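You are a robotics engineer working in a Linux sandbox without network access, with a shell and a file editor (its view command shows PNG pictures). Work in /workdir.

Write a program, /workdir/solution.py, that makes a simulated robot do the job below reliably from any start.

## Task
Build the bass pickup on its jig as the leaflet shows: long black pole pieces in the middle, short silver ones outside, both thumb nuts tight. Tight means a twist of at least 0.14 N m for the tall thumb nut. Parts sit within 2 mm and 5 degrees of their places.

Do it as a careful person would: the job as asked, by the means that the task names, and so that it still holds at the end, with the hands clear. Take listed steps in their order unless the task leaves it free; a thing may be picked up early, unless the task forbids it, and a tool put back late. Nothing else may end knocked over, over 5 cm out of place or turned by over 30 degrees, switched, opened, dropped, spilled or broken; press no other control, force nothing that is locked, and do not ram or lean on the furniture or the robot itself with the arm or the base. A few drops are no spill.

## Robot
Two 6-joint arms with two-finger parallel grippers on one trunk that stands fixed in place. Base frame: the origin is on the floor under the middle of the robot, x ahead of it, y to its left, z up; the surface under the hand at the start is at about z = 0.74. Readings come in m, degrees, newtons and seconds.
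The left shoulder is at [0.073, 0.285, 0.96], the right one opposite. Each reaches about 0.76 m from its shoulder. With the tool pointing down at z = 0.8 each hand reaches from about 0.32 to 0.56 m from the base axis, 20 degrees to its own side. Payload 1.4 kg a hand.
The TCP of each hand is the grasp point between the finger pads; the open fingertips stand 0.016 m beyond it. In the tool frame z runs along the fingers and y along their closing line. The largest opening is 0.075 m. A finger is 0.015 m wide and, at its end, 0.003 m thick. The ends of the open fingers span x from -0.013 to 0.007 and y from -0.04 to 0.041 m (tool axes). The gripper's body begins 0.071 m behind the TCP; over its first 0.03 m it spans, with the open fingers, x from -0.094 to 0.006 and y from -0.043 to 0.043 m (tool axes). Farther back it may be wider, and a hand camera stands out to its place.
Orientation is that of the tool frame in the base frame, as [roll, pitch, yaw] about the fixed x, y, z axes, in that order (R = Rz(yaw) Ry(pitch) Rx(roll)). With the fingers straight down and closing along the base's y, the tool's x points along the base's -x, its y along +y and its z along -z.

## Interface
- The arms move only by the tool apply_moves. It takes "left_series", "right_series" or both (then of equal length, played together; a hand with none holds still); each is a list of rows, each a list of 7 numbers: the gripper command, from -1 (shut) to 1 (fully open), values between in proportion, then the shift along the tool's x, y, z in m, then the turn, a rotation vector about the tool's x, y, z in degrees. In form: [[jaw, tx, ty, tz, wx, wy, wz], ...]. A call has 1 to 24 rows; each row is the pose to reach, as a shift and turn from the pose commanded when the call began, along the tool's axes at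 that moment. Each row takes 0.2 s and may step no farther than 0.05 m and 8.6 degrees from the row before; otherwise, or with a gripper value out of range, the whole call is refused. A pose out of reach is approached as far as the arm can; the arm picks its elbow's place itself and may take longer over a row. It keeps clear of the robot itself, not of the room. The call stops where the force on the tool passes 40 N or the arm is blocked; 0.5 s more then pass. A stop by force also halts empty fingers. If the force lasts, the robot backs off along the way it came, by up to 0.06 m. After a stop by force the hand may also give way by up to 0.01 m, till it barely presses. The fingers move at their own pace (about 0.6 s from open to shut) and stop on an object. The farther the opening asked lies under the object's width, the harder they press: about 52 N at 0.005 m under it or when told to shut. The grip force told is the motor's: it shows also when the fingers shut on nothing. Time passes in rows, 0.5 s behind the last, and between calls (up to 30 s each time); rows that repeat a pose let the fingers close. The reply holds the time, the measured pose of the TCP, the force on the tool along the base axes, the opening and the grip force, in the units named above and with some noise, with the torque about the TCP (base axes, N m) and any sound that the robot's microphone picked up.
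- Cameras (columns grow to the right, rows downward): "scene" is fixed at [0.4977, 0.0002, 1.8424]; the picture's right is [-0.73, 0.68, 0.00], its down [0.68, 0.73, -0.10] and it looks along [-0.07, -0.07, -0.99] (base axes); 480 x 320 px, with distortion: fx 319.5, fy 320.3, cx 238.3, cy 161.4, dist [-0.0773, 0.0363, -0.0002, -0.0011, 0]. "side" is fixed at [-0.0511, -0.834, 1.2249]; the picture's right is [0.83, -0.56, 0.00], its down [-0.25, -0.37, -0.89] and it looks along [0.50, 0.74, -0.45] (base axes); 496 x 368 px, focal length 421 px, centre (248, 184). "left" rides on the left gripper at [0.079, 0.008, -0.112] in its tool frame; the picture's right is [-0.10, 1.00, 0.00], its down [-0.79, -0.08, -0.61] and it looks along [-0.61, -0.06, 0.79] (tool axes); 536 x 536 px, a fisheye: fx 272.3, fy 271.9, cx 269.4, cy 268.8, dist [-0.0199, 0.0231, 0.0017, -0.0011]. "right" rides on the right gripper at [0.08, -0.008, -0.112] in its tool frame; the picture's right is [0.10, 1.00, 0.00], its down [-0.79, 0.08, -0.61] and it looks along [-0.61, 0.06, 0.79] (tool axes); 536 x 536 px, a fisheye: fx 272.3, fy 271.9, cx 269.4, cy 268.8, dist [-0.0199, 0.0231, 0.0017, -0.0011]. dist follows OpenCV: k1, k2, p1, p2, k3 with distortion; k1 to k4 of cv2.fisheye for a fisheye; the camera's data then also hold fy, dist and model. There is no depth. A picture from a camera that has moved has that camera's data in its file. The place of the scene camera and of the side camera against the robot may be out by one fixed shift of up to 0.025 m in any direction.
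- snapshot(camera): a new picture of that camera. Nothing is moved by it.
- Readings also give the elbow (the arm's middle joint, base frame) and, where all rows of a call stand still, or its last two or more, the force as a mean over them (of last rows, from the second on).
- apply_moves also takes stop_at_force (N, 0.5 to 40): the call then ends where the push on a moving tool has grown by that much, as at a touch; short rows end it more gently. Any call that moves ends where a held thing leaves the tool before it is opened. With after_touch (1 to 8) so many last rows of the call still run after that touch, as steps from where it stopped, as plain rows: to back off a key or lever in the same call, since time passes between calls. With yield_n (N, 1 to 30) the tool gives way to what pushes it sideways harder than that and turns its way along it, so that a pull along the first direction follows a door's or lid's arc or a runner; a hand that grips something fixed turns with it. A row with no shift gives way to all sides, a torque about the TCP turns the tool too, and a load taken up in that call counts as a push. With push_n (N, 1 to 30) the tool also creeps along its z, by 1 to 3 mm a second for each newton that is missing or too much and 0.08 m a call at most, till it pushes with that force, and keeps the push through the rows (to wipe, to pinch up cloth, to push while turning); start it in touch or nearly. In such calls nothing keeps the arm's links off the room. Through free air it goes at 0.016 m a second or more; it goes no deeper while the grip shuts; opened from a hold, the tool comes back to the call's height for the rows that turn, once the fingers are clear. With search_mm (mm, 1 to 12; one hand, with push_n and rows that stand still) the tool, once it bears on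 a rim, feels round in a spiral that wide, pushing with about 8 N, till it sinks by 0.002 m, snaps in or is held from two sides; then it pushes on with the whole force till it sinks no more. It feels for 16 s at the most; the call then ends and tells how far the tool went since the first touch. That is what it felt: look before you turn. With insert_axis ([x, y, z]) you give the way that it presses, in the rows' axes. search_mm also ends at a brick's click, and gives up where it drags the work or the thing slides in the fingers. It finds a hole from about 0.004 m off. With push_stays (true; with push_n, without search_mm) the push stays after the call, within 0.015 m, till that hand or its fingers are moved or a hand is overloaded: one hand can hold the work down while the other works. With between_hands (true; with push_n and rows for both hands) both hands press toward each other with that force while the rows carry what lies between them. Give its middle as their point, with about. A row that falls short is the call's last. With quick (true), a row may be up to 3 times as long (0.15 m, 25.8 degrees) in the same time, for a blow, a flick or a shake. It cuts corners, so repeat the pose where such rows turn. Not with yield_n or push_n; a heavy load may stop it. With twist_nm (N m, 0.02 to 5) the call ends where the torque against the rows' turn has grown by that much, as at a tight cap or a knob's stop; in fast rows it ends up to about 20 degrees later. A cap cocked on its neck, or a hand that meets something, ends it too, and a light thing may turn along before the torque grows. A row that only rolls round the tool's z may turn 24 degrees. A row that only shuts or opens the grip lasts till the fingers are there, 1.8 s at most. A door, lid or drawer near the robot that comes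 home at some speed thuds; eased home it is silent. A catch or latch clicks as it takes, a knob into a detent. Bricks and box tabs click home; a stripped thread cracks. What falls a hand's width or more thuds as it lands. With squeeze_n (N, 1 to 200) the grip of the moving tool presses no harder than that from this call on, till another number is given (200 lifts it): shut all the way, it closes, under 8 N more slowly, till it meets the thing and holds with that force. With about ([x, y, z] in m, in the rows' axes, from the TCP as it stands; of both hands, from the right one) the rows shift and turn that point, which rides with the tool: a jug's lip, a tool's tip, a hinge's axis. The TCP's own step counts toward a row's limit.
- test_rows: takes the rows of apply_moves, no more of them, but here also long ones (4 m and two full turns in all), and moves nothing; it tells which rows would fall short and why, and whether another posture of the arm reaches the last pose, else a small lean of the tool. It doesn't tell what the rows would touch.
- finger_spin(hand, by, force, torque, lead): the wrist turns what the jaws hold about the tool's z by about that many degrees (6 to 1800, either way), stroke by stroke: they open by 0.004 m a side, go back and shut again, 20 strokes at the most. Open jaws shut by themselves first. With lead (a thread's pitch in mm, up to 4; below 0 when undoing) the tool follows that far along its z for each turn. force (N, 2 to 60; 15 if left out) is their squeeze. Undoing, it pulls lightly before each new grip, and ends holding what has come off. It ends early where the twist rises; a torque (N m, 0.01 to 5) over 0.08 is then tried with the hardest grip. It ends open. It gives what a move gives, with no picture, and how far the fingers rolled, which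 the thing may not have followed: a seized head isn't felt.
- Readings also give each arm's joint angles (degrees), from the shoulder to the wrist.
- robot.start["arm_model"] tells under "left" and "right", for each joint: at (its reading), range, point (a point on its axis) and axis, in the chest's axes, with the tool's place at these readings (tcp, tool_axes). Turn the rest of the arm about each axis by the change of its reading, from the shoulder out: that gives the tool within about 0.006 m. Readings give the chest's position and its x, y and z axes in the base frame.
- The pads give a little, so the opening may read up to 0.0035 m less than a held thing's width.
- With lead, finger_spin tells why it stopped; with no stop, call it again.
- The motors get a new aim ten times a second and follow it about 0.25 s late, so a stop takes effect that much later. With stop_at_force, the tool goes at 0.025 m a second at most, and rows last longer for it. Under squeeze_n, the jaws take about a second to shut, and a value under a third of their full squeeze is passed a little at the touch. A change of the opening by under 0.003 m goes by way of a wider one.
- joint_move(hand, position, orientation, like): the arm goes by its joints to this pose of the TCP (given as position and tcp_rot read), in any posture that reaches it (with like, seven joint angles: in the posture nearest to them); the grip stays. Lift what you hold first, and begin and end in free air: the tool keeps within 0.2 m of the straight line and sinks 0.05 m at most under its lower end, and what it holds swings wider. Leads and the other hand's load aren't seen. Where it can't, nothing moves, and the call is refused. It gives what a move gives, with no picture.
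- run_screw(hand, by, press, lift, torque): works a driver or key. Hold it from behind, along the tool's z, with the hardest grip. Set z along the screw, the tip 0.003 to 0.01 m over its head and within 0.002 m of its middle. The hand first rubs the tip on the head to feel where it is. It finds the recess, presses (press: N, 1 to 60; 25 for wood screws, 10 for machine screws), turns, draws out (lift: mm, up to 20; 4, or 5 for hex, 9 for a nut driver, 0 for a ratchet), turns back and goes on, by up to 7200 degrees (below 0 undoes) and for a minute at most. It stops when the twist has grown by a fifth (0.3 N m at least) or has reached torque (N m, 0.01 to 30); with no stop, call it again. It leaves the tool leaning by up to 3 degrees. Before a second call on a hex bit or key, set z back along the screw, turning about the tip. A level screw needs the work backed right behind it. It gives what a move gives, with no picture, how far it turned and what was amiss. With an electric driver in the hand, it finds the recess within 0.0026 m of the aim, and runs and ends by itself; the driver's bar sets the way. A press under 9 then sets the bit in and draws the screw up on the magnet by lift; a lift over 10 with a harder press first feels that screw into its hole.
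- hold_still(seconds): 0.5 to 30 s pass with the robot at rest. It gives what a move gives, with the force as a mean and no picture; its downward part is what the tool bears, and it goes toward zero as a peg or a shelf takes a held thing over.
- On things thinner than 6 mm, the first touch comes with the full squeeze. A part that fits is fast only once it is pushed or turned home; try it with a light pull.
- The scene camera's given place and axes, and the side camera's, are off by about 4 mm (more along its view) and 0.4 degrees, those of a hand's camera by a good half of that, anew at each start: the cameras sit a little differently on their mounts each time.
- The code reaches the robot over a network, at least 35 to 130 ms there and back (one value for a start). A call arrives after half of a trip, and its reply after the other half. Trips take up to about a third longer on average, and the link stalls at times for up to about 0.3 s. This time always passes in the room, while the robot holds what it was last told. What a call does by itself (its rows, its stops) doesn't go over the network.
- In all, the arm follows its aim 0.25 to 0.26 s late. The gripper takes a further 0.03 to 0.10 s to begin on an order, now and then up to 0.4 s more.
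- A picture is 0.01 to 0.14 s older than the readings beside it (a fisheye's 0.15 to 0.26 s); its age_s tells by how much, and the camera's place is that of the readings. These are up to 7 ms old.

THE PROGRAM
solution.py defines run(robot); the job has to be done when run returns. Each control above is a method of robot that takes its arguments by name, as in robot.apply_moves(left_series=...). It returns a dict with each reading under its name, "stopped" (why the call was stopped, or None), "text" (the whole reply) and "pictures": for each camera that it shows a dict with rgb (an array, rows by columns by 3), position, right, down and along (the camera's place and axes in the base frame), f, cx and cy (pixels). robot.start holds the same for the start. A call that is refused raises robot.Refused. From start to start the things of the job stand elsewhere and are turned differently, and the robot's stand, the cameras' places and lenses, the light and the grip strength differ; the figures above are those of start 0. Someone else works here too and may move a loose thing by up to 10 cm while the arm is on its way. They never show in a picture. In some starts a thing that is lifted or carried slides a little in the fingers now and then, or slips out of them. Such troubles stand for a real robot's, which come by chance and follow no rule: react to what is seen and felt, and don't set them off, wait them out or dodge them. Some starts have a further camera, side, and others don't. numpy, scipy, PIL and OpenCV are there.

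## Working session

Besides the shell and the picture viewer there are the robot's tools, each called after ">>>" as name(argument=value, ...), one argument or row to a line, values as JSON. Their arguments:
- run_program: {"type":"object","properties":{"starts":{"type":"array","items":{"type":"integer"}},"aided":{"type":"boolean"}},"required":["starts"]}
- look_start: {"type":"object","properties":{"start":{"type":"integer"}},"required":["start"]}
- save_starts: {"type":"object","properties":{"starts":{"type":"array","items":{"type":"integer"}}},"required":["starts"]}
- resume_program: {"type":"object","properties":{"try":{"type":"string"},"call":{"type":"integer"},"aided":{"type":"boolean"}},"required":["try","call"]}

Start 0 reads:
time_s: 0.0
left_position: [0.2721, -0.0004, 0.9945]
left_tcp_rot: [-179.4, 0.0, 179.7]
left_force: [-0.1, 1.1, 0.2]
left_moment: [0.01, -0.02, 0.01]
left_gripper_width: 0.0749
left_grasp_force: 0.0
left_joint angles: [49.4, 28.1, 0.0, 66.1, 85.4, 89.6, 49.1]
left_elbow: [0.1553, 0.1893, 1.195]
right_position: [0.2839, -0.3446, 1.024]
right_tcp_rot: [179.8, 0.3, -179.3]
right_force: [0.4, -0.8, -0.5]
right_moment: [0.0, 0.02, -0.03]
right_gripper_width: 0.0752
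right_grasp_force: 0.1
right_joint angles: [-9.5, 0.3, 0.0, 94.2, 85.2, 89.8, -10.2]
right_elbow: [0.081, -0.304, 1.2233]
chest position: [-0.0001, -0.0, 0.9599]
chest axes: [[1.0, -0.0002, 0.0], [0.0002, 1.0, 0.0], [0.0, 0.0, 1.0]]
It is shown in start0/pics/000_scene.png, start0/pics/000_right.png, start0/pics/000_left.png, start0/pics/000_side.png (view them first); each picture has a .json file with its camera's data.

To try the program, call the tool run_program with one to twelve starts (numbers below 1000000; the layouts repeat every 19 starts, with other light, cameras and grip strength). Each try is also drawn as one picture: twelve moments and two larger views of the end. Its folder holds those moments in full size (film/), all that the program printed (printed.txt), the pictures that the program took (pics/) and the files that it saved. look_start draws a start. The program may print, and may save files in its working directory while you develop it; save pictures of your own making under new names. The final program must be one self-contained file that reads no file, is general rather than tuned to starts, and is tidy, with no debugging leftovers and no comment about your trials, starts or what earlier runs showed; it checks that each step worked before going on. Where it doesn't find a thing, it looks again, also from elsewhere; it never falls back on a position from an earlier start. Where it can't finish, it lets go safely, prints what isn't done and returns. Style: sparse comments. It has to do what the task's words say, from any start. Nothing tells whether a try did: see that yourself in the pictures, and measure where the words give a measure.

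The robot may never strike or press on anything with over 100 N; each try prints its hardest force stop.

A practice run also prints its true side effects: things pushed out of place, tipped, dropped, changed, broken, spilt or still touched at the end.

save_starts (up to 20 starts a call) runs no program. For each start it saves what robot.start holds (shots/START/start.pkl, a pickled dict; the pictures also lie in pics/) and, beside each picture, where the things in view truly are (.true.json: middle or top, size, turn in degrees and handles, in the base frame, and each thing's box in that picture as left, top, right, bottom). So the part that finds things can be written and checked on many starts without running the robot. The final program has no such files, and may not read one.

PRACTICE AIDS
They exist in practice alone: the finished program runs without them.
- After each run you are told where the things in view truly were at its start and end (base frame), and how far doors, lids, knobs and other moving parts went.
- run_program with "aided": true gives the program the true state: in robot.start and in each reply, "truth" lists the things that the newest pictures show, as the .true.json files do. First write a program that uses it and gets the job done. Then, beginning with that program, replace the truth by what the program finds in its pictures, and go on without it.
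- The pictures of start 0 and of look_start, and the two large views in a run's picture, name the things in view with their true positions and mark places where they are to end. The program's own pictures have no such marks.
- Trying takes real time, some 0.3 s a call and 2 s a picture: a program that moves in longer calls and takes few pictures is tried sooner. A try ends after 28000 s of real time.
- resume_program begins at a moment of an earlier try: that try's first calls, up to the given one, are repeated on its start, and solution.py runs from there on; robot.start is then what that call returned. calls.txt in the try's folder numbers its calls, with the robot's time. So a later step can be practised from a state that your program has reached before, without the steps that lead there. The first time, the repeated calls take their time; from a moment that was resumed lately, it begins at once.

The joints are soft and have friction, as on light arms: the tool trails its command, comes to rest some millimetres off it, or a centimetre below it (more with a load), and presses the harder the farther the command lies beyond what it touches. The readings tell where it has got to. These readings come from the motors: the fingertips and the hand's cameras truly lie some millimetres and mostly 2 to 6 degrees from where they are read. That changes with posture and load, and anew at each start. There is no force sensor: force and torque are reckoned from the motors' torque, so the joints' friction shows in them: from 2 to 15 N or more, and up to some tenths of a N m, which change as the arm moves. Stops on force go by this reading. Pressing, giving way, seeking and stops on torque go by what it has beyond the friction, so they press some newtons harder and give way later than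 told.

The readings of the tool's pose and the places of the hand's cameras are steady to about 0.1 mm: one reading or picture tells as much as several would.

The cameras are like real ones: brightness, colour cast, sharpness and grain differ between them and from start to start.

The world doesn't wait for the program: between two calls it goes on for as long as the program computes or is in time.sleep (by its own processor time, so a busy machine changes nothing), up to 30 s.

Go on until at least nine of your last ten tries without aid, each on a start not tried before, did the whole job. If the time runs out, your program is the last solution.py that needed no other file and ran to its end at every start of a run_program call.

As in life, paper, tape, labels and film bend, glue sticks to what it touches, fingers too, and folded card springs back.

```bash
cd /workdir; ls -laR . | head -60; nproc; free -g; python3 -c "import cv2, scipy, numpy; print(cv2.__version__, scipy.__version__, numpy.__version__)"; pip list 2>/dev/null
```

```text
.:
total 16
drwxr-xr-x  4 agent agent 4096 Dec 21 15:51 .
drwxr-xr-x 22 root  root  4096 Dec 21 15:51 ..
drwxr-xr-x  2 agent agent 4096 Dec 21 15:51 pics
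drwxr-xr-x  3 agent agent 4096 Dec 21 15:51 start0

./pics:
total 8
drwxr-xr-x 2 agent agent 4096 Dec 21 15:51 .
drwxr-xr-x 4 agent agent 4096 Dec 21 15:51 ..

./start0:
total 12
drwxr-xr-x 3 agent agent 4096 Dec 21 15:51 .
drwxr-xr-x 4 agent agent 4096 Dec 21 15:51 ..
drwxr-xr-x 2 agent agent 4096 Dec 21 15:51 pics

./start0/pics:
total 1172
drwxr-xr-x 2 agent agent   4096 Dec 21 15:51 .
drwxr-xr-x 3 agent agent   4096 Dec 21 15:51 ..
-rw-r--r-- 1 agent agent    276 Jan  1  1970 000_left.json
-rw-r--r-- 1 agent agent 326087 Jan  1  1970 000_left.png
-rw-r--r-- 1 agent agent    275 Jan  1  1970 000_right.json
-rw-r--r-- 1 agent agent 358887 Jan  1  1970 000_right.png
-rw-r--r-- 1 agent agent    278 Jan  1  1970 000_scene.json
-rw-r--r-- 1 agent agent 229744 Jan  1  1970 000_scene.png
-rw-r--r-- 1 agent agent    199 Jan  1  1970 000_side.json
-rw-r--r-- 1 agent agent 251702 Jan  1  1970 000_side.png
2
               total        used        free      shared  buff/cache   available
Mem:               3           0           3           0           0           3
Swap:              0           0           0
4.12.0 1.16.1 2.3.5
```

View /workdir/start0/pics/000_scene.png

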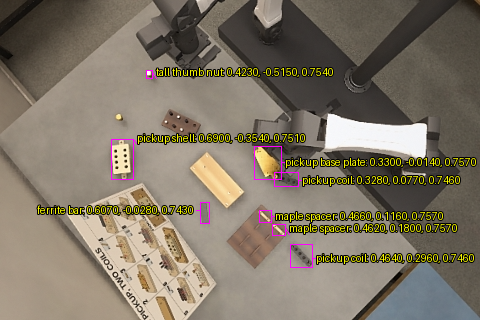

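View /workdir/start0/pics/000_right.png

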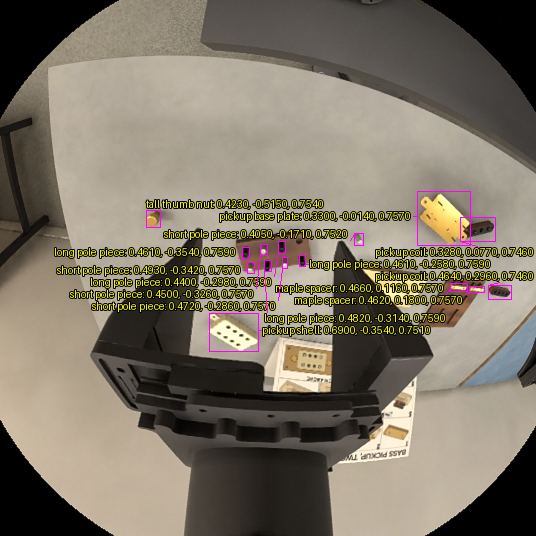

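View /workdir/start0/pics/000_left.png

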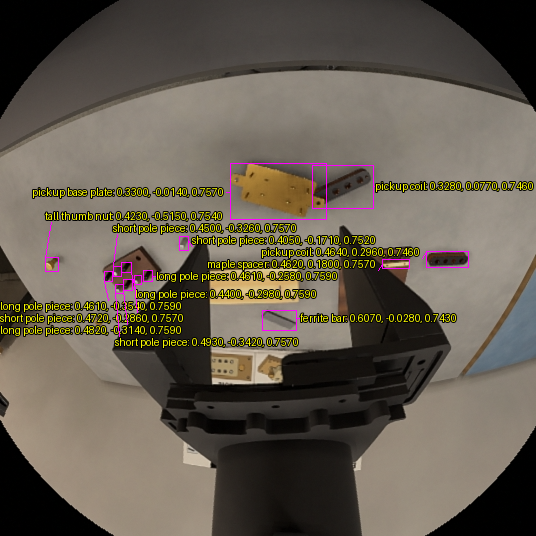

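View /workdir/start0/pics/000_side.png

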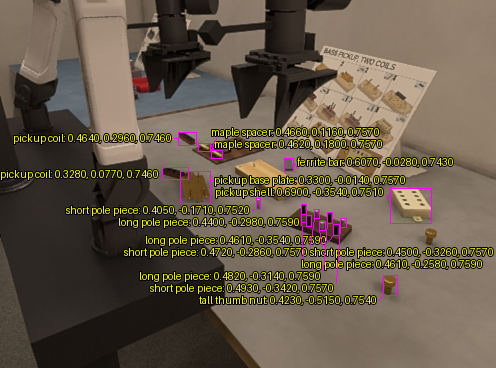

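>>> save_starts(
  starts=[0,1,2,3,4,5,6,7,8,9,10,11,12,13,14,15,16,17,18],
)

```text
shots/0: start.pkl, pics/000_scene.true.json, pics/000_right.true.json, pics/000_left.true.json, pics/000_side.true.json
shots/1: start.pkl, pics/000_scene.true.json, pics/000_right.true.json, pics/000_left.true.json, pics/000_side.true.json
shots/2: start.pkl, pics/000_scene.true.json, pics/000_right.true.json, pics/000_left.true.json, pics/000_side.true.json
shots/3: start.pkl, pics/000_scene.true.json, pics/000_right.true.json, pics/000_left.true.json, pics/000_side.true.json
shots/4: start.pkl, pics/000_scene.true.json, pics/000_right.true.json, pics/000_left.true.json, pics/000_side.true.json
shots/5: start.pkl, pics/000_scene.true.json, pics/000_right.true.json, pics/000_left.true.json, pics/000_side.true.json
shots/6: start.pkl, pics/000_scene.true.json, pics/000_right.true.json, pics/000_left.true.json, pics/000_side.true.json
shots/7: start.pkl, pics/000_scene.true.json, pics/000_right.true.json, pics/000_left.true.json, pics/000_side.true.json
shots/8: start.pkl, pics/000_scene.true.json, pics/000_right.true.json, pics/000_left.true.json, pics/000_side.true.json
shots/9: start.pkl, pics/000_scene.true.json, pics/000_right.true.json, pics/000_left.true.json, pics/000_side.true.json
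shots/10: start.pkl, pics/000_scene.true.json, pics/000_right.true.json, pics/000_left.true.json, pics/000_side.true.json
shots/11: start.pkl, pics/000_scene.true.json, pics/000_right.true.json, pics/000_left.true.json, pics/000_side.true.json
shots/12: start.pkl, pics/000_scene.true.json, pics/000_right.true.json, pics/000_left.true.json, pics/000_side.true.json
shots/13: start.pkl, pics/000_scene.true.json, pics/000_right.true.json, pics/000_left.true.json, pics/000_side.true.json
shots/14: start.pkl, pics/000_scene.true.json, pics/000_right.true.json, pics/000_left.true.json, pics/000_side.true.json
shots/15: start.pkl, pics/000_scene.true.json, pics/000_right.true.json, pics/000_left.true.json, pics/000_side.true.json
shots/16: start.pkl, pics/000_scene.true.json, pics/000_right.true.json, pics/000_left.true.json, pics/000_side.true.json
shots/17: start.pkl, pics/000_scene.true.json, pics/000_right.true.json, pics/000_left.true.json, pics/000_side.true.json
shots/18: start.pkl, pics/000_scene.true.json, pics/000_right.true.json, pics/000_left.true.json, pics/000_side.true.json
```

```bash
cd /workdir; cat start0/pics/*.json; ls -R shots | head -40
```

```text
{"position": [0.1927, 0.0098, 1.1064], "right": [0.1026, 0.9947, -0.0107], "down": [0.787, -0.0745, 0.6124], "along": [0.6083, -0.0712, -0.7905], "f": 272.3, "cx": 269.4, "cy": 268.8, "fy": 271.9, "dist": [-0.0199, 0.0231, 0.0017, -0.0011], "model": "fisheye", "age_s": 0.197}{"position": [0.2038, -0.3531, 1.1356], "right": [-0.1093, 0.994, 0.0025], "down": [0.7829, 0.0846, 0.6164], "along": [0.6125, 0.0693, -0.7874], "f": 272.3, "cx": 269.4, "cy": 268.8, "fy": 271.9, "dist": [-0.0199, 0.0231, 0.0017, -0.0011], "model": "fisheye", "age_s": 0.241}{"position": [0.4977, 0.0002, 1.8424], "right": [-0.7314, 0.6819,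 0.0], "down": [0.6784, 0.7276, -0.1019], "along": [-0.0695, -0.0746, -0.9948], "f": 319.5, "cx": 238.3, "cy": 161.4, "fy": 320.3, "dist": [-0.0773, 0.0363, -0.0002, -0.0011, 0], "model": "radial", "age_s": 0.063}{"position": [-0.0511, -0.834, 1.2249], "right": [0.8281, -0.5606, 0.0], "down": [-0.2532, -0.3741, -0.8921], "along": [0.5001, 0.7388, -0.4517], "f": 421.4, "cx": 248.0, "cy": 184.0, "age_s": 0.057}shots:
0
1
10
11
12
13
14
15
16
17
18
2
3
4
5
6
7
8
9

shots/0:
pics
start.pkl

shots/0/pics:
000_left.json
000_left.png
000_left.true.json
000_right.json
000_right.png
000_right.true.json
000_scene.json
000_scene.png
000_scene.true.json
000_side.json
000_side.png
000_side.true.json

shots/1:
```

```bash
cd /workdir; for c in scene right left side; do echo $c; cat shots/0/pics/000_$c.true.json; echo; done; python3 -c "
import pickle
d=pickle.load(open('shots/0/start.pkl','rb'))
for k,v in d.items():
    if k=='pictures':
        for c,p in v.items(): print(c,{kk:(vv if kk!='rgb' else vv.shape) for kk,vv in p.items()})
    else: print(k,v)
"
```

```text
scene
{"time_s": 0.0, "things": [{"name": "pickup base plate", "centre": [0.33, -0.014, 0.757], "size": [0.137, 0.059, 0.019], "yaw": 71.0, "tilt": 7, "foot_top_z": [0.739, 0.775], "box": [254, 146, 281, 179]}, {"name": "ferrite bar", "centre": [0.607, -0.028, 0.743], "size": [0.069, 0.021, 0.006], "yaw": -126.0, "tilt": 0, "foot_top_z": [0.74, 0.746], "box": [200, 202, 209, 223]}, {"name": "maple spacer", "centre": [0.462, 0.18, 0.757], "size": [0.008, 0.048, 0.006], "yaw": 3.0, "tilt": 0, "foot_top_z": [0.754, 0.76], "box": [272, 224, 285, 235]}, {"name": "pickup coil", "centre": [0.328, 0.077, 0.746], "size": [0.09, 0.021, 0.013], "yaw": -64.0, "tilt": 0, "foot_top_z": [0.74, 0.753], "box": [274, 172, 298, 186]},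 {"name": "maple spacer", "centre": [0.466, 0.116, 0.757], "size": [0.008, 0.048, 0.006], "yaw": 3.0, "tilt": 0, "foot_top_z": [0.754, 0.76], "box": [259, 210, 271, 222]}, {"name": "pickup coil", "centre": [0.464, 0.296, 0.746], "size": [0.09, 0.021, 0.013], "yaw": -90.0, "tilt": 0, "foot_top_z": [0.74, 0.753], "box": [290, 244, 312, 267]}, {"name": "short pole piece", "centre": [0.405, -0.171, 0.752], "size": [0.01, 0.01, 0.025], "yaw": -15.0, "tilt": 0, "foot_top_z": [0.74, 0.765]}, {"name": "long pole piece", "centre": [0.44, -0.298, 0.759], "size": [0.01, 0.01, 0.028], "yaw": -69.0, "tilt": 0, "foot_top_z": [0.745, 0.773]}, {"name": "long pole piece", "centre": [0.461, -0.354, 0.759], "size": [0.01, 0.01, 0.028], "yaw": -69.0, "tilt": 0, "foot_top_z": [0.745, 0.773]}, {"name": "short pole piece", "centre": [0.45, -0.326, 0.757], "size": [0.01, 0.01, 0.025], "yaw": -69.0, "tilt": 0, "foot_top_z": [0.745, 0.77]}, {"name": "short pole piece", "centre": [0.472, -0.286, 0.757], "size": [0.01, 0.01, 0.025], "yaw": -69.0, "tilt": 0, "foot_top_z": [0.745, 0.77]}, {"name": "long pole piece", "centre": [0.461, -0.258, 0.759], "size": [0.01, 0.01, 0.028], "yaw": -69.0, "tilt": 0, "foot_top_z": [0.745, 0.773]}, {"name": "long pole piece", "centre": [0.482, -0.314, 0.759], "size": [0.01, 0.01, 0.028], "yaw": -69.0, "tilt": 0, "foot_top_z": [0.745, 0.773]}, {"name": "short pole piece", "centre": [0.493, -0.342, 0.757], "size": [0.01, 0.01, 0.025], "yaw": -69.0, "tilt": 0, "foot_top_z": [0.745, 0.77]}, {"name": "pickup shell", "centre": [0.69, -0.354, 0.751], "size": [0.137, 0.059, 0.022], "yaw": 54.0, "tilt": 0, "foot_top_z": [0.74, 0.762], "box": [111, 139, 133, 179]}, {"name": "tall thumb nut", "centre": [0.423, -0.515, 0.754], "size": [0.02, 0.02, 0.029], "yaw": -147.0, "tilt":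 0, "foot_top_z": [0.74, 0.769], "box": [146, 70, 152, 78]}]}
right
{"time_s": 0.0, "things": [{"name": "pickup base plate", "centre": [0.33, -0.014, 0.757], "size": [0.137, 0.059, 0.019], "yaw": 71.0, "tilt": 7, "foot_top_z": [0.739, 0.775], "box": [417, 191, 470, 245]}, {"name": "ferrite bar", "centre": [0.607, -0.028, 0.743], "size": [0.069, 0.021, 0.006], "yaw": -126.0, "tilt": 0, "foot_top_z": [0.74, 0.746]}, {"name": "maple spacer", "centre": [0.462, 0.18, 0.757], "size": [0.008, 0.048, 0.006], "yaw": 3.0, "tilt": 0, "foot_top_z": [0.754, 0.76], "box": [469, 286, 484, 292]}, {"name": "pickup coil", "centre": [0.328, 0.077, 0.746], "size": [0.09, 0.021, 0.013], "yaw": -64.0, "tilt": 0, "foot_top_z": [0.74, 0.753], "box": [460, 217, 495, 241]}, {"name": "maple spacer", "centre": [0.466, 0.116, 0.757], "size": [0.008, 0.048, 0.006], "yaw": 3.0, "tilt": 0, "foot_top_z": [0.754, 0.76], "box": [450, 283, 467, 291]}, {"name": "pickup coil", "centre": [0.464, 0.296, 0.746], "size": [0.09, 0.021, 0.013], "yaw": -90.0, "tilt": 0, "foot_top_z": [0.74, 0.753], "box": [488, 285, 511, 299]}, {"name": "short pole piece", "centre": [0.405, -0.171, 0.752], "size": [0.01, 0.01, 0.025], "yaw": -15.0, "tilt": 0, "foot_top_z": [0.74, 0.765], "box": [354, 233, 363, 245]}, {"name": "long pole piece", "centre": [0.44, -0.298, 0.759], "size": [0.01, 0.01, 0.028], "yaw": -69.0, "tilt": 0, "foot_top_z": [0.745, 0.773], "box": [278, 241, 285, 253]}, {"name": "long pole piece", "centre": [0.461, -0.354, 0.759], "size": [0.01, 0.01, 0.028], "yaw": -69.0, "tilt": 0, "foot_top_z": [0.745, 0.773], "box": [242, 247, 249, 259]}, {"name": "short pole piece", "centre": [0.45, -0.326, 0.757], "size": [0.01, 0.01, 0.025], "yaw": -69.0, "tilt": 0, "foot_top_z": [0.745, 0.77], "box": [260, 244, 267, 255]},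 {"name": "short pole piece", "centre": [0.472, -0.286, 0.757], "size": [0.01, 0.01, 0.025], "yaw": -69.0, "tilt": 0, "foot_top_z": [0.745, 0.77], "box": [282, 257, 287, 268]}, {"name": "long pole piece", "centre": [0.461, -0.258, 0.759], "size": [0.01, 0.01, 0.028], "yaw": -69.0, "tilt": 0, "foot_top_z": [0.745, 0.773], "box": [299, 255, 305, 266]}, {"name": "long pole piece", "centre": [0.482, -0.314, 0.759], "size": [0.01, 0.01, 0.028], "yaw": -69.0, "tilt": 0, "foot_top_z": [0.745, 0.773], "box": [264, 260, 271, 271]}, {"name": "short pole piece", "centre": [0.493, -0.342, 0.757], "size": [0.01, 0.01, 0.025], "yaw": -69.0, "tilt": 0, "foot_top_z": [0.745, 0.77], "box": [247, 262, 254, 273]}, {"name": "pickup shell", "centre": [0.69, -0.354, 0.751], "size": [0.137, 0.059, 0.022], "yaw": 54.0, "tilt": 0, "foot_top_z": [0.74, 0.762], "box": [209, 313, 258, 351]}, {"name": "tall thumb nut", "centre": [0.423, -0.515, 0.754], "size": [0.02, 0.02, 0.029], "yaw": -147.0, "tilt": 0, "foot_top_z": [0.74, 0.769], "box": [146, 210, 160, 227]}]}
left
{"time_s": 0.0, "things": [{"name": "pickup base plate", "centre": [0.33, -0.014, 0.757], "size": [0.137, 0.059, 0.019], "yaw": 71.0, "tilt": 7, "foot_top_z": [0.739, 0.775], "box": [230, 163, 326, 219]}, {"name": "ferrite bar", "centre": [0.607, -0.028, 0.743], "size": [0.069, 0.021, 0.006], "yaw": -126.0, "tilt": 0, "foot_top_z": [0.74, 0.746], "box": [262, 310, 296, 330]}, {"name": "maple spacer", "centre": [0.462, 0.18, 0.757], "size": [0.008, 0.048, 0.006], "yaw": 3.0, "tilt": 0, "foot_top_z": [0.754, 0.76], "box": [382, 259, 409, 268]}, {"name": "pickup coil", "centre": [0.328, 0.077, 0.746], "size": [0.09, 0.021, 0.013], "yaw": -64.0, "tilt": 0, "foot_top_z": [0.74, 0.753], "box": [312, 165, 373, 208]}, {"name": "maple spacer",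 "centre": [0.466, 0.116, 0.757], "size": [0.008, 0.048, 0.006], "yaw": 3.0, "tilt": 0, "foot_top_z": [0.754, 0.76]}, {"name": "pickup coil", "centre": [0.464, 0.296, 0.746], "size": [0.09, 0.021, 0.013], "yaw": -90.0, "tilt": 0, "foot_top_z": [0.74, 0.753], "box": [426, 251, 468, 267]}, {"name": "short pole piece", "centre": [0.405, -0.171, 0.752], "size": [0.01, 0.01, 0.025], "yaw": -15.0, "tilt": 0, "foot_top_z": [0.74, 0.765], "box": [179, 236, 188, 250]}, {"name": "long pole piece", "centre": [0.44, -0.298, 0.759], "size": [0.01, 0.01, 0.028], "yaw": -69.0, "tilt": 0, "foot_top_z": [0.745, 0.773], "box": [121, 262, 131, 272]}, {"name": "long pole piece", "centre": [0.461, -0.354, 0.759], "size": [0.01, 0.01, 0.028], "yaw": -69.0, "tilt": 0, "foot_top_z": [0.745, 0.773], "box": [104, 271, 112, 281]}, {"name": "short pole piece", "centre": [0.45, -0.326, 0.757], "size": [0.01, 0.01, 0.025], "yaw": -69.0, "tilt": 0, "foot_top_z": [0.745, 0.77], "box": [113, 266, 121, 276]}, {"name": "short pole piece", "centre": [0.472, -0.286, 0.757], "size": [0.01, 0.01, 0.025], "yaw": -69.0, "tilt": 0, "foot_top_z": [0.745, 0.77], "box": [134, 275, 141, 284]}, {"name": "long pole piece", "centre": [0.461, -0.258, 0.759], "size": [0.01, 0.01, 0.028], "yaw": -69.0, "tilt": 0, "foot_top_z": [0.745, 0.773], "box": [143, 270, 152, 281]}, {"name": "long pole piece", "centre": [0.482, -0.314, 0.759], "size": [0.01, 0.01, 0.028], "yaw": -69.0, "tilt": 0, "foot_top_z": [0.745, 0.773], "box": [123, 279, 132, 290]}, {"name": "short pole piece", "centre": [0.493, -0.342, 0.757], "size": [0.01, 0.01, 0.025], "yaw": -69.0, "tilt": 0, "foot_top_z": [0.745, 0.77], "box": [115, 284, 123, 293]}, {"name": "pickup shell", "centre": [0.69, -0.354, 0.751], "size": [0.137, 0.059, 0.022], "yaw": 54.0, "tilt":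 0, "foot_top_z": [0.74, 0.762]}, {"name": "tall thumb nut", "centre": [0.423, -0.515, 0.754], "size": [0.02, 0.02, 0.029], "yaw": -147.0, "tilt": 0, "foot_top_z": [0.74, 0.769], "box": [45, 257, 58, 271]}]}
side
{"time_s": 0.0, "things": [{"name": "pickup base plate", "centre": [0.33, -0.014, 0.757], "size": [0.137, 0.059, 0.019], "yaw": 71.0, "tilt": 7, "foot_top_z": [0.739, 0.775], "box": [180, 171, 210, 203]}, {"name": "ferrite bar", "centre": [0.607, -0.028, 0.743], "size": [0.069, 0.021, 0.006], "yaw": -126.0, "tilt": 0, "foot_top_z": [0.74, 0.746], "box": [284, 158, 293, 171]}, {"name": "maple spacer", "centre": [0.462, 0.18, 0.757], "size": [0.008, 0.048, 0.006], "yaw": 3.0, "tilt": 0, "foot_top_z": [0.754, 0.76], "box": [198, 143, 210, 151]}, {"name": "pickup coil", "centre": [0.328, 0.077, 0.746], "size": [0.09, 0.021, 0.013], "yaw": -64.0, "tilt": 0, "foot_top_z": [0.74, 0.753], "box": [162, 167, 188, 179]}, {"name": "maple spacer", "centre": [0.466, 0.116, 0.757], "size": [0.008, 0.048, 0.006], "yaw": 3.0, "tilt": 0, "foot_top_z": [0.754, 0.76], "box": [211, 150, 222, 158]}, {"name": "pickup coil", "centre": [0.464, 0.296, 0.746], "size": [0.09, 0.021, 0.013], "yaw": -90.0, "tilt": 0, "foot_top_z": [0.74, 0.753], "box": [178, 132, 196, 145]}, {"name": "short pole piece", "centre": [0.405, -0.171, 0.752], "size": [0.01, 0.01, 0.025], "yaw": -15.0, "tilt": 0, "foot_top_z": [0.74, 0.765], "box": [256, 198, 260, 209]}, {"name": "long pole piece", "centre": [0.44, -0.298, 0.759], "size": [0.01, 0.01, 0.028], "yaw": -69.0, "tilt": 0, "foot_top_z": [0.745, 0.773], "box": [306, 215, 311, 226]}, {"name": "long pole piece", "centre": [0.461, -0.354, 0.759], "size": [0.01, 0.01, 0.028], "yaw": -69.0, "tilt": 0, "foot_top_z": [0.745, 0.773], "box": [333, 224, 339, 235]},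 {"name": "short pole piece", "centre": [0.45, -0.326, 0.757], "size": [0.01, 0.01, 0.025], "yaw": -69.0, "tilt": 0, "foot_top_z": [0.745, 0.77], "box": [319, 221, 325, 230]}, {"name": "short pole piece", "centre": [0.472, -0.286, 0.757], "size": [0.01, 0.01, 0.025], "yaw": -69.0, "tilt": 0, "foot_top_z": [0.745, 0.77], "box": [314, 209, 319, 218]}, {"name": "long pole piece", "centre": [0.461, -0.258, 0.759], "size": [0.01, 0.01, 0.028], "yaw": -69.0, "tilt": 0, "foot_top_z": [0.745, 0.773], "box": [301, 204, 306, 214]}, {"name": "long pole piece", "centre": [0.482, -0.314, 0.759], "size": [0.01, 0.01, 0.028], "yaw": -69.0, "tilt": 0, "foot_top_z": [0.745, 0.773], "box": [327, 212, 332, 223]}, {"name": "short pole piece", "centre": [0.493, -0.342, 0.757], "size": [0.01, 0.01, 0.025], "yaw": -69.0, "tilt": 0, "foot_top_z": [0.745, 0.77], "box": [340, 218, 346, 227]}, {"name": "pickup shell", "centre": [0.69, -0.354, 0.751], "size": [0.137, 0.059, 0.022], "yaw": 54.0, "tilt": 0, "foot_top_z": [0.74, 0.762], "box": [390, 188, 431, 223]}, {"name": "tall thumb nut", "centre": [0.423, -0.515, 0.754], "size": [0.02, 0.02, 0.029], "yaw": -147.0, "tilt": 0, "foot_top_z": [0.74, 0.769], "box": [383, 275, 397, 295]}]}
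stopped None
text time_s: 0.0
left_position: [0.2721, -0.0004, 0.9945]
left_tcp_rot: [-179.4, 0.0, 179.7]
left_force: [-0.1, 1.1, 0.2]
left_moment: [0.01, -0.02, 0.01]
left_gripper_width: 0.0749
left_grasp_force: 0.0
left_joint angles: [49.4, 28.1, 0.0, 66.1, 85.4, 89.6, 49.1]
left_elbow: [0.1553, 0.1893, 1.195]
right_position: [0.2839, -0.3446, 1.024]
right_tcp_rot: [179.8, 0.3, -179.3]
right_force: [0.4, -0.8, -0.5]
right_moment: [0.0, 0.02, -0.03]
right_gripper_width: 0.0752
right_grasp_force: 0.1
right_joint angles: [-9.5, 0.3, 0.0, 94.2, 85.2, 89.8, -10.2]
right_elbow: [0.081, -0.304, 1.2233]
chest position: [-0.0001, -0.0, 0.9599]
chest axes: [[1.0, -0.0002, 0.0], [0.0002, 1.0, 0.0], [0.0, 0.0, 1.0]]
time_s 0.0
left_position [0.2721, -0.0004, 0.9945]
left_tcp_rot [-179.4, 0.0, 179.7]
left_force [-0.1, 1.1, 0.2]
left_moment [0.01, -0.02, 0.01]
left_gripper_width 0.0749
left_grasp_force 0.0
left_joint angles [49.4, 28.1, 0.0, 66.1, 85.4, 89.6, 49.1]
left_elbow [0.1553, 0.1893, 1.195]
right_position [0.2839, -0.3446, 1.024]
right_tcp_rot [179.8, 0.3, -179.3]
right_force [0.4, -0.8, -0.5]
right_moment [0.0, 0.02, -0.03]
right_gripper_width 0.0752
right_grasp_force 0.1
right_joint angles [-9.5, 0.3, 0.0, 94.2, 85.2, 89.8, -10.2]
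right_elbow [0.081, -0.304, 1.2233]
chest position [-0.0001, -0.0, 0.9599]
chest axes [[1.0, -0.0002, 0.0], [0.0002, 1.0, 0.0], [0.0, 0.0, 1.0]]
scene {'position': array([4.9770e-01, 2.0000e-04, 1.8424e+00]), 'right': array([-0.7314,  0.6819,  0.    ]), 'down': array([ 0.6784,  0.7276, -0.1019]), 'along': array([-0.0695, -0.0746, -0.9948]), 'f': 319.5, 'cx': 238.3, 'cy': 161.4, 'fy': 320.3, 'dist': array([-0.0773,  0.0363, -0.0002, -0.0011,  0.    ]), 'model': 'radial', 'age_s': 0.063, 'rgb': (320, 480, 3)}
right {'position': array([ 0.2038, -0.3531,  1.1356]), 'right': array([-0.1093,  0.994 ,  0.0025]), 'down': array([0.7829, 0.0846, 0.6164]), 'along': array([ 0.6125,  0.0693, -0.7874]), 'f': 272.3, 'cx': 269.4, 'cy': 268.8, 'fy': 271.9, 'dist': array([-0.0199,  0.0231,  0.0017, -0.0011]), 'model': 'fisheye', 'age_s': 0.241, 'rgb': (536, 536, 3)}
left {'position': array([0.1927, 0.0098, 1.1064]), 'right': array([ 0.1026,  0.9947, -0.0107]), 'down': array([ 0.787 , -0.0745,  0.6124]), 'along': array([ 0.6083, -0.0712, -0.7905]), 'f': 272.3, 'cx': 269.4, 'cy': 268.8, 'fy': 271.9, 'dist': array([-0.0199,  0.0231,  0.0017, -0.0011]), 'model': 'fisheye', 'age_s': 0.197, 'rgb': (536, 536, 3)}
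side {'position': array([-0.0511, -0.834 ,  1.2249]), 'right': array([ 0.8281, -0.5606,  0.    ]), 'down': array([-0.2532, -0.3741, -0.8921]), 'along': array([ 0.5001,  0.7388, -0.4517]), 'f': 421.4, 'cx': 248.0, 'cy': 184.0, 'age_s': 0.057, 'rgb': (368, 496, 3)}
arm_model {'left': {'at': [49.41, 28.09, 0.0, 66.09, 85.38, 89.57, 49.13], 'range': [[-148.0, 173.0], [-88.0, 118.0], [0.0, 0.0], [2.0, 175.0], [-88.0, 88.0], [2.0, 178.0], [-118.0, 118.0]], 'point': [[0.06, 0.3, -0.0409], [0.073, 0.2848, 0.0], [0.073, 0.2848, 0.0], [0.1539, 0.1904, 0.2329], [0.3157, 0.0016, 0.2749], [0.3418, -0.0289, 0.2012], [0.3161, 0.0008, 0.1656]], 'axis': [[0.0, 0.0, -1.0], [0.7593, 0.6507, 0.0], [0.0, 0.0, 0.0], [0.7593, 0.6507, 0.0], [0.7593, 0.6507, 0.0], [0.6507, -0.7593, 0.0077], [0.0007, 0.0107, 0.9999]], 'slides': [False, False, False, False, False, False, False], 'tcp': [0.272, -0.0004, 0.0346], 'tool_axes': [[-1.0, 0.0049, 0.0006], [0.0048, 0.9999, -0.0107], [-0.0007, -0.0107, -0.9999]]}, 'right': {'at': [-9.46, 0.34, 0.0, 94.16, 85.24, 89.77, -10.15], 'range': [[-148.0, 173.0], [-88.0, 118.0], [0.0, 0.0], [2.0, 175.0], [-88.0, 88.0], [2.0, 178.0], [-118.0, 118.0]], 'point': [[0.06, -0.3, -0.0409], [0.0797, -0.3033, 0.0], [0.0797, -0.3033, 0.0], [0.0813, -0.3035, 0.264], [0.3268, -0.3444, 0.3046], [0.3661, -0.351, 0.2308], [0.3273, -0.3444, 0.1953]], 'axis': [[0.0, 0.0, 1.0], [0.1644, 0.9864, 0.0], [0.0, 0.0, 0.0], [0.1644, 0.9864, 0.0], [0.1644, 0.9864, 0.0], [-0.9864, 0.1644, -0.0046], [0.0051, 0.0032, -1.0]], 'slides': [False, False, False, False, False, False, False], 'tcp': [0.284, -0.3445, 0.0641], 'tool_axes': [[-0.9999, -0.0121, -0.0052], [-0.0121, 0.9999, 0.0031], [0.0051, 0.0032, -1.0]]}}
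```

>>> look_start(
  start=1,
)

```text
time_s: 0.0
left_position: [0.3066, 0.1291, 0.9682]
left_tcp_rot: [-179.5, 0.1, 179.7]
left_force: [0.2, -1.0, 0.2]
left_moment: [0.01, 0.01, 0.01]
left_gripper_width: 0.0749
left_grasp_force: 0.0
left_joint angles: [30.3, 14.0, 0.0, 91.6, 74.2, 89.6, 30.0]
left_elbow: [0.1311, 0.2578, 1.2146]
right_position: [0.246, -0.4824, 0.9663]
right_tcp_rot: [-179.1, -0.1, 179.9]
right_force: [0.6, 0.1, -1.0]
right_moment: [-0.01, -0.02, -0.02]
right_gripper_width: 0.0749
right_grasp_force: 0.0
right_joint angles: [-38.0, 4.3, 0.0, 103.2, 72.0, 90.8, -37.9]
right_elbow: [0.0927, -0.325, 1.2231]
chest position: [-0.0, 0.0001, 0.9599]
chest axes: [[1.0, -0.0002, 0.0], [0.0002, 1.0, 0.0], [0.0, 0.0, 1.0]]
pictures: runs/002_start1/pics/000_scene.png, runs/002_start1/pics/000_right.png, runs/002_start1/pics/000_left.png, runs/002_start1/pics/000_side.png
```

```bash
cd /workdir; mkdir -p v; cat > mont.py <<'E'
import sys, cv2, numpy as np
def mont(files, out, cols, scale=1.0):
    ims=[cv2.imread(f) for f in files]
    ims=[cv2.resize(i,None,fx=scale,fy=scale,interpolation=cv2.INTER_CUBIC) for i in ims]
    h=max(i.shape[0] for i in ims); w=max(i.shape[1] for i in ims)
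    rows=(len(ims)+cols-1)//cols
    M=np.zeros((rows*h,cols*w,3),np.uint8)
    for k,i in enumerate(ims):
        M[k//cols*h:k//cols*h+i.shape[0],k%cols*w:k%cols*w+i.shape[1]]=i
    cv2.imwrite(out,M)
if __name__=='__main__':
    mont(sys.argv[4:],sys.argv[1],int(sys.argv[2]),float(sys.argv[3]))
E
python3 mont.py v/a.png 1 3 shots/0/pics/000_scene.png; python3 mont.py v/b.png 1 3 shots/0/pics/000_side.png; python3 mont.py v/c.png 4 1 $(for i in 1 2 3 4 5 6 7 8 9 10 11 12 13 14 15 16; do echo shots/$i/pics/000_scene.png; done)
```

```text
(no output)
```

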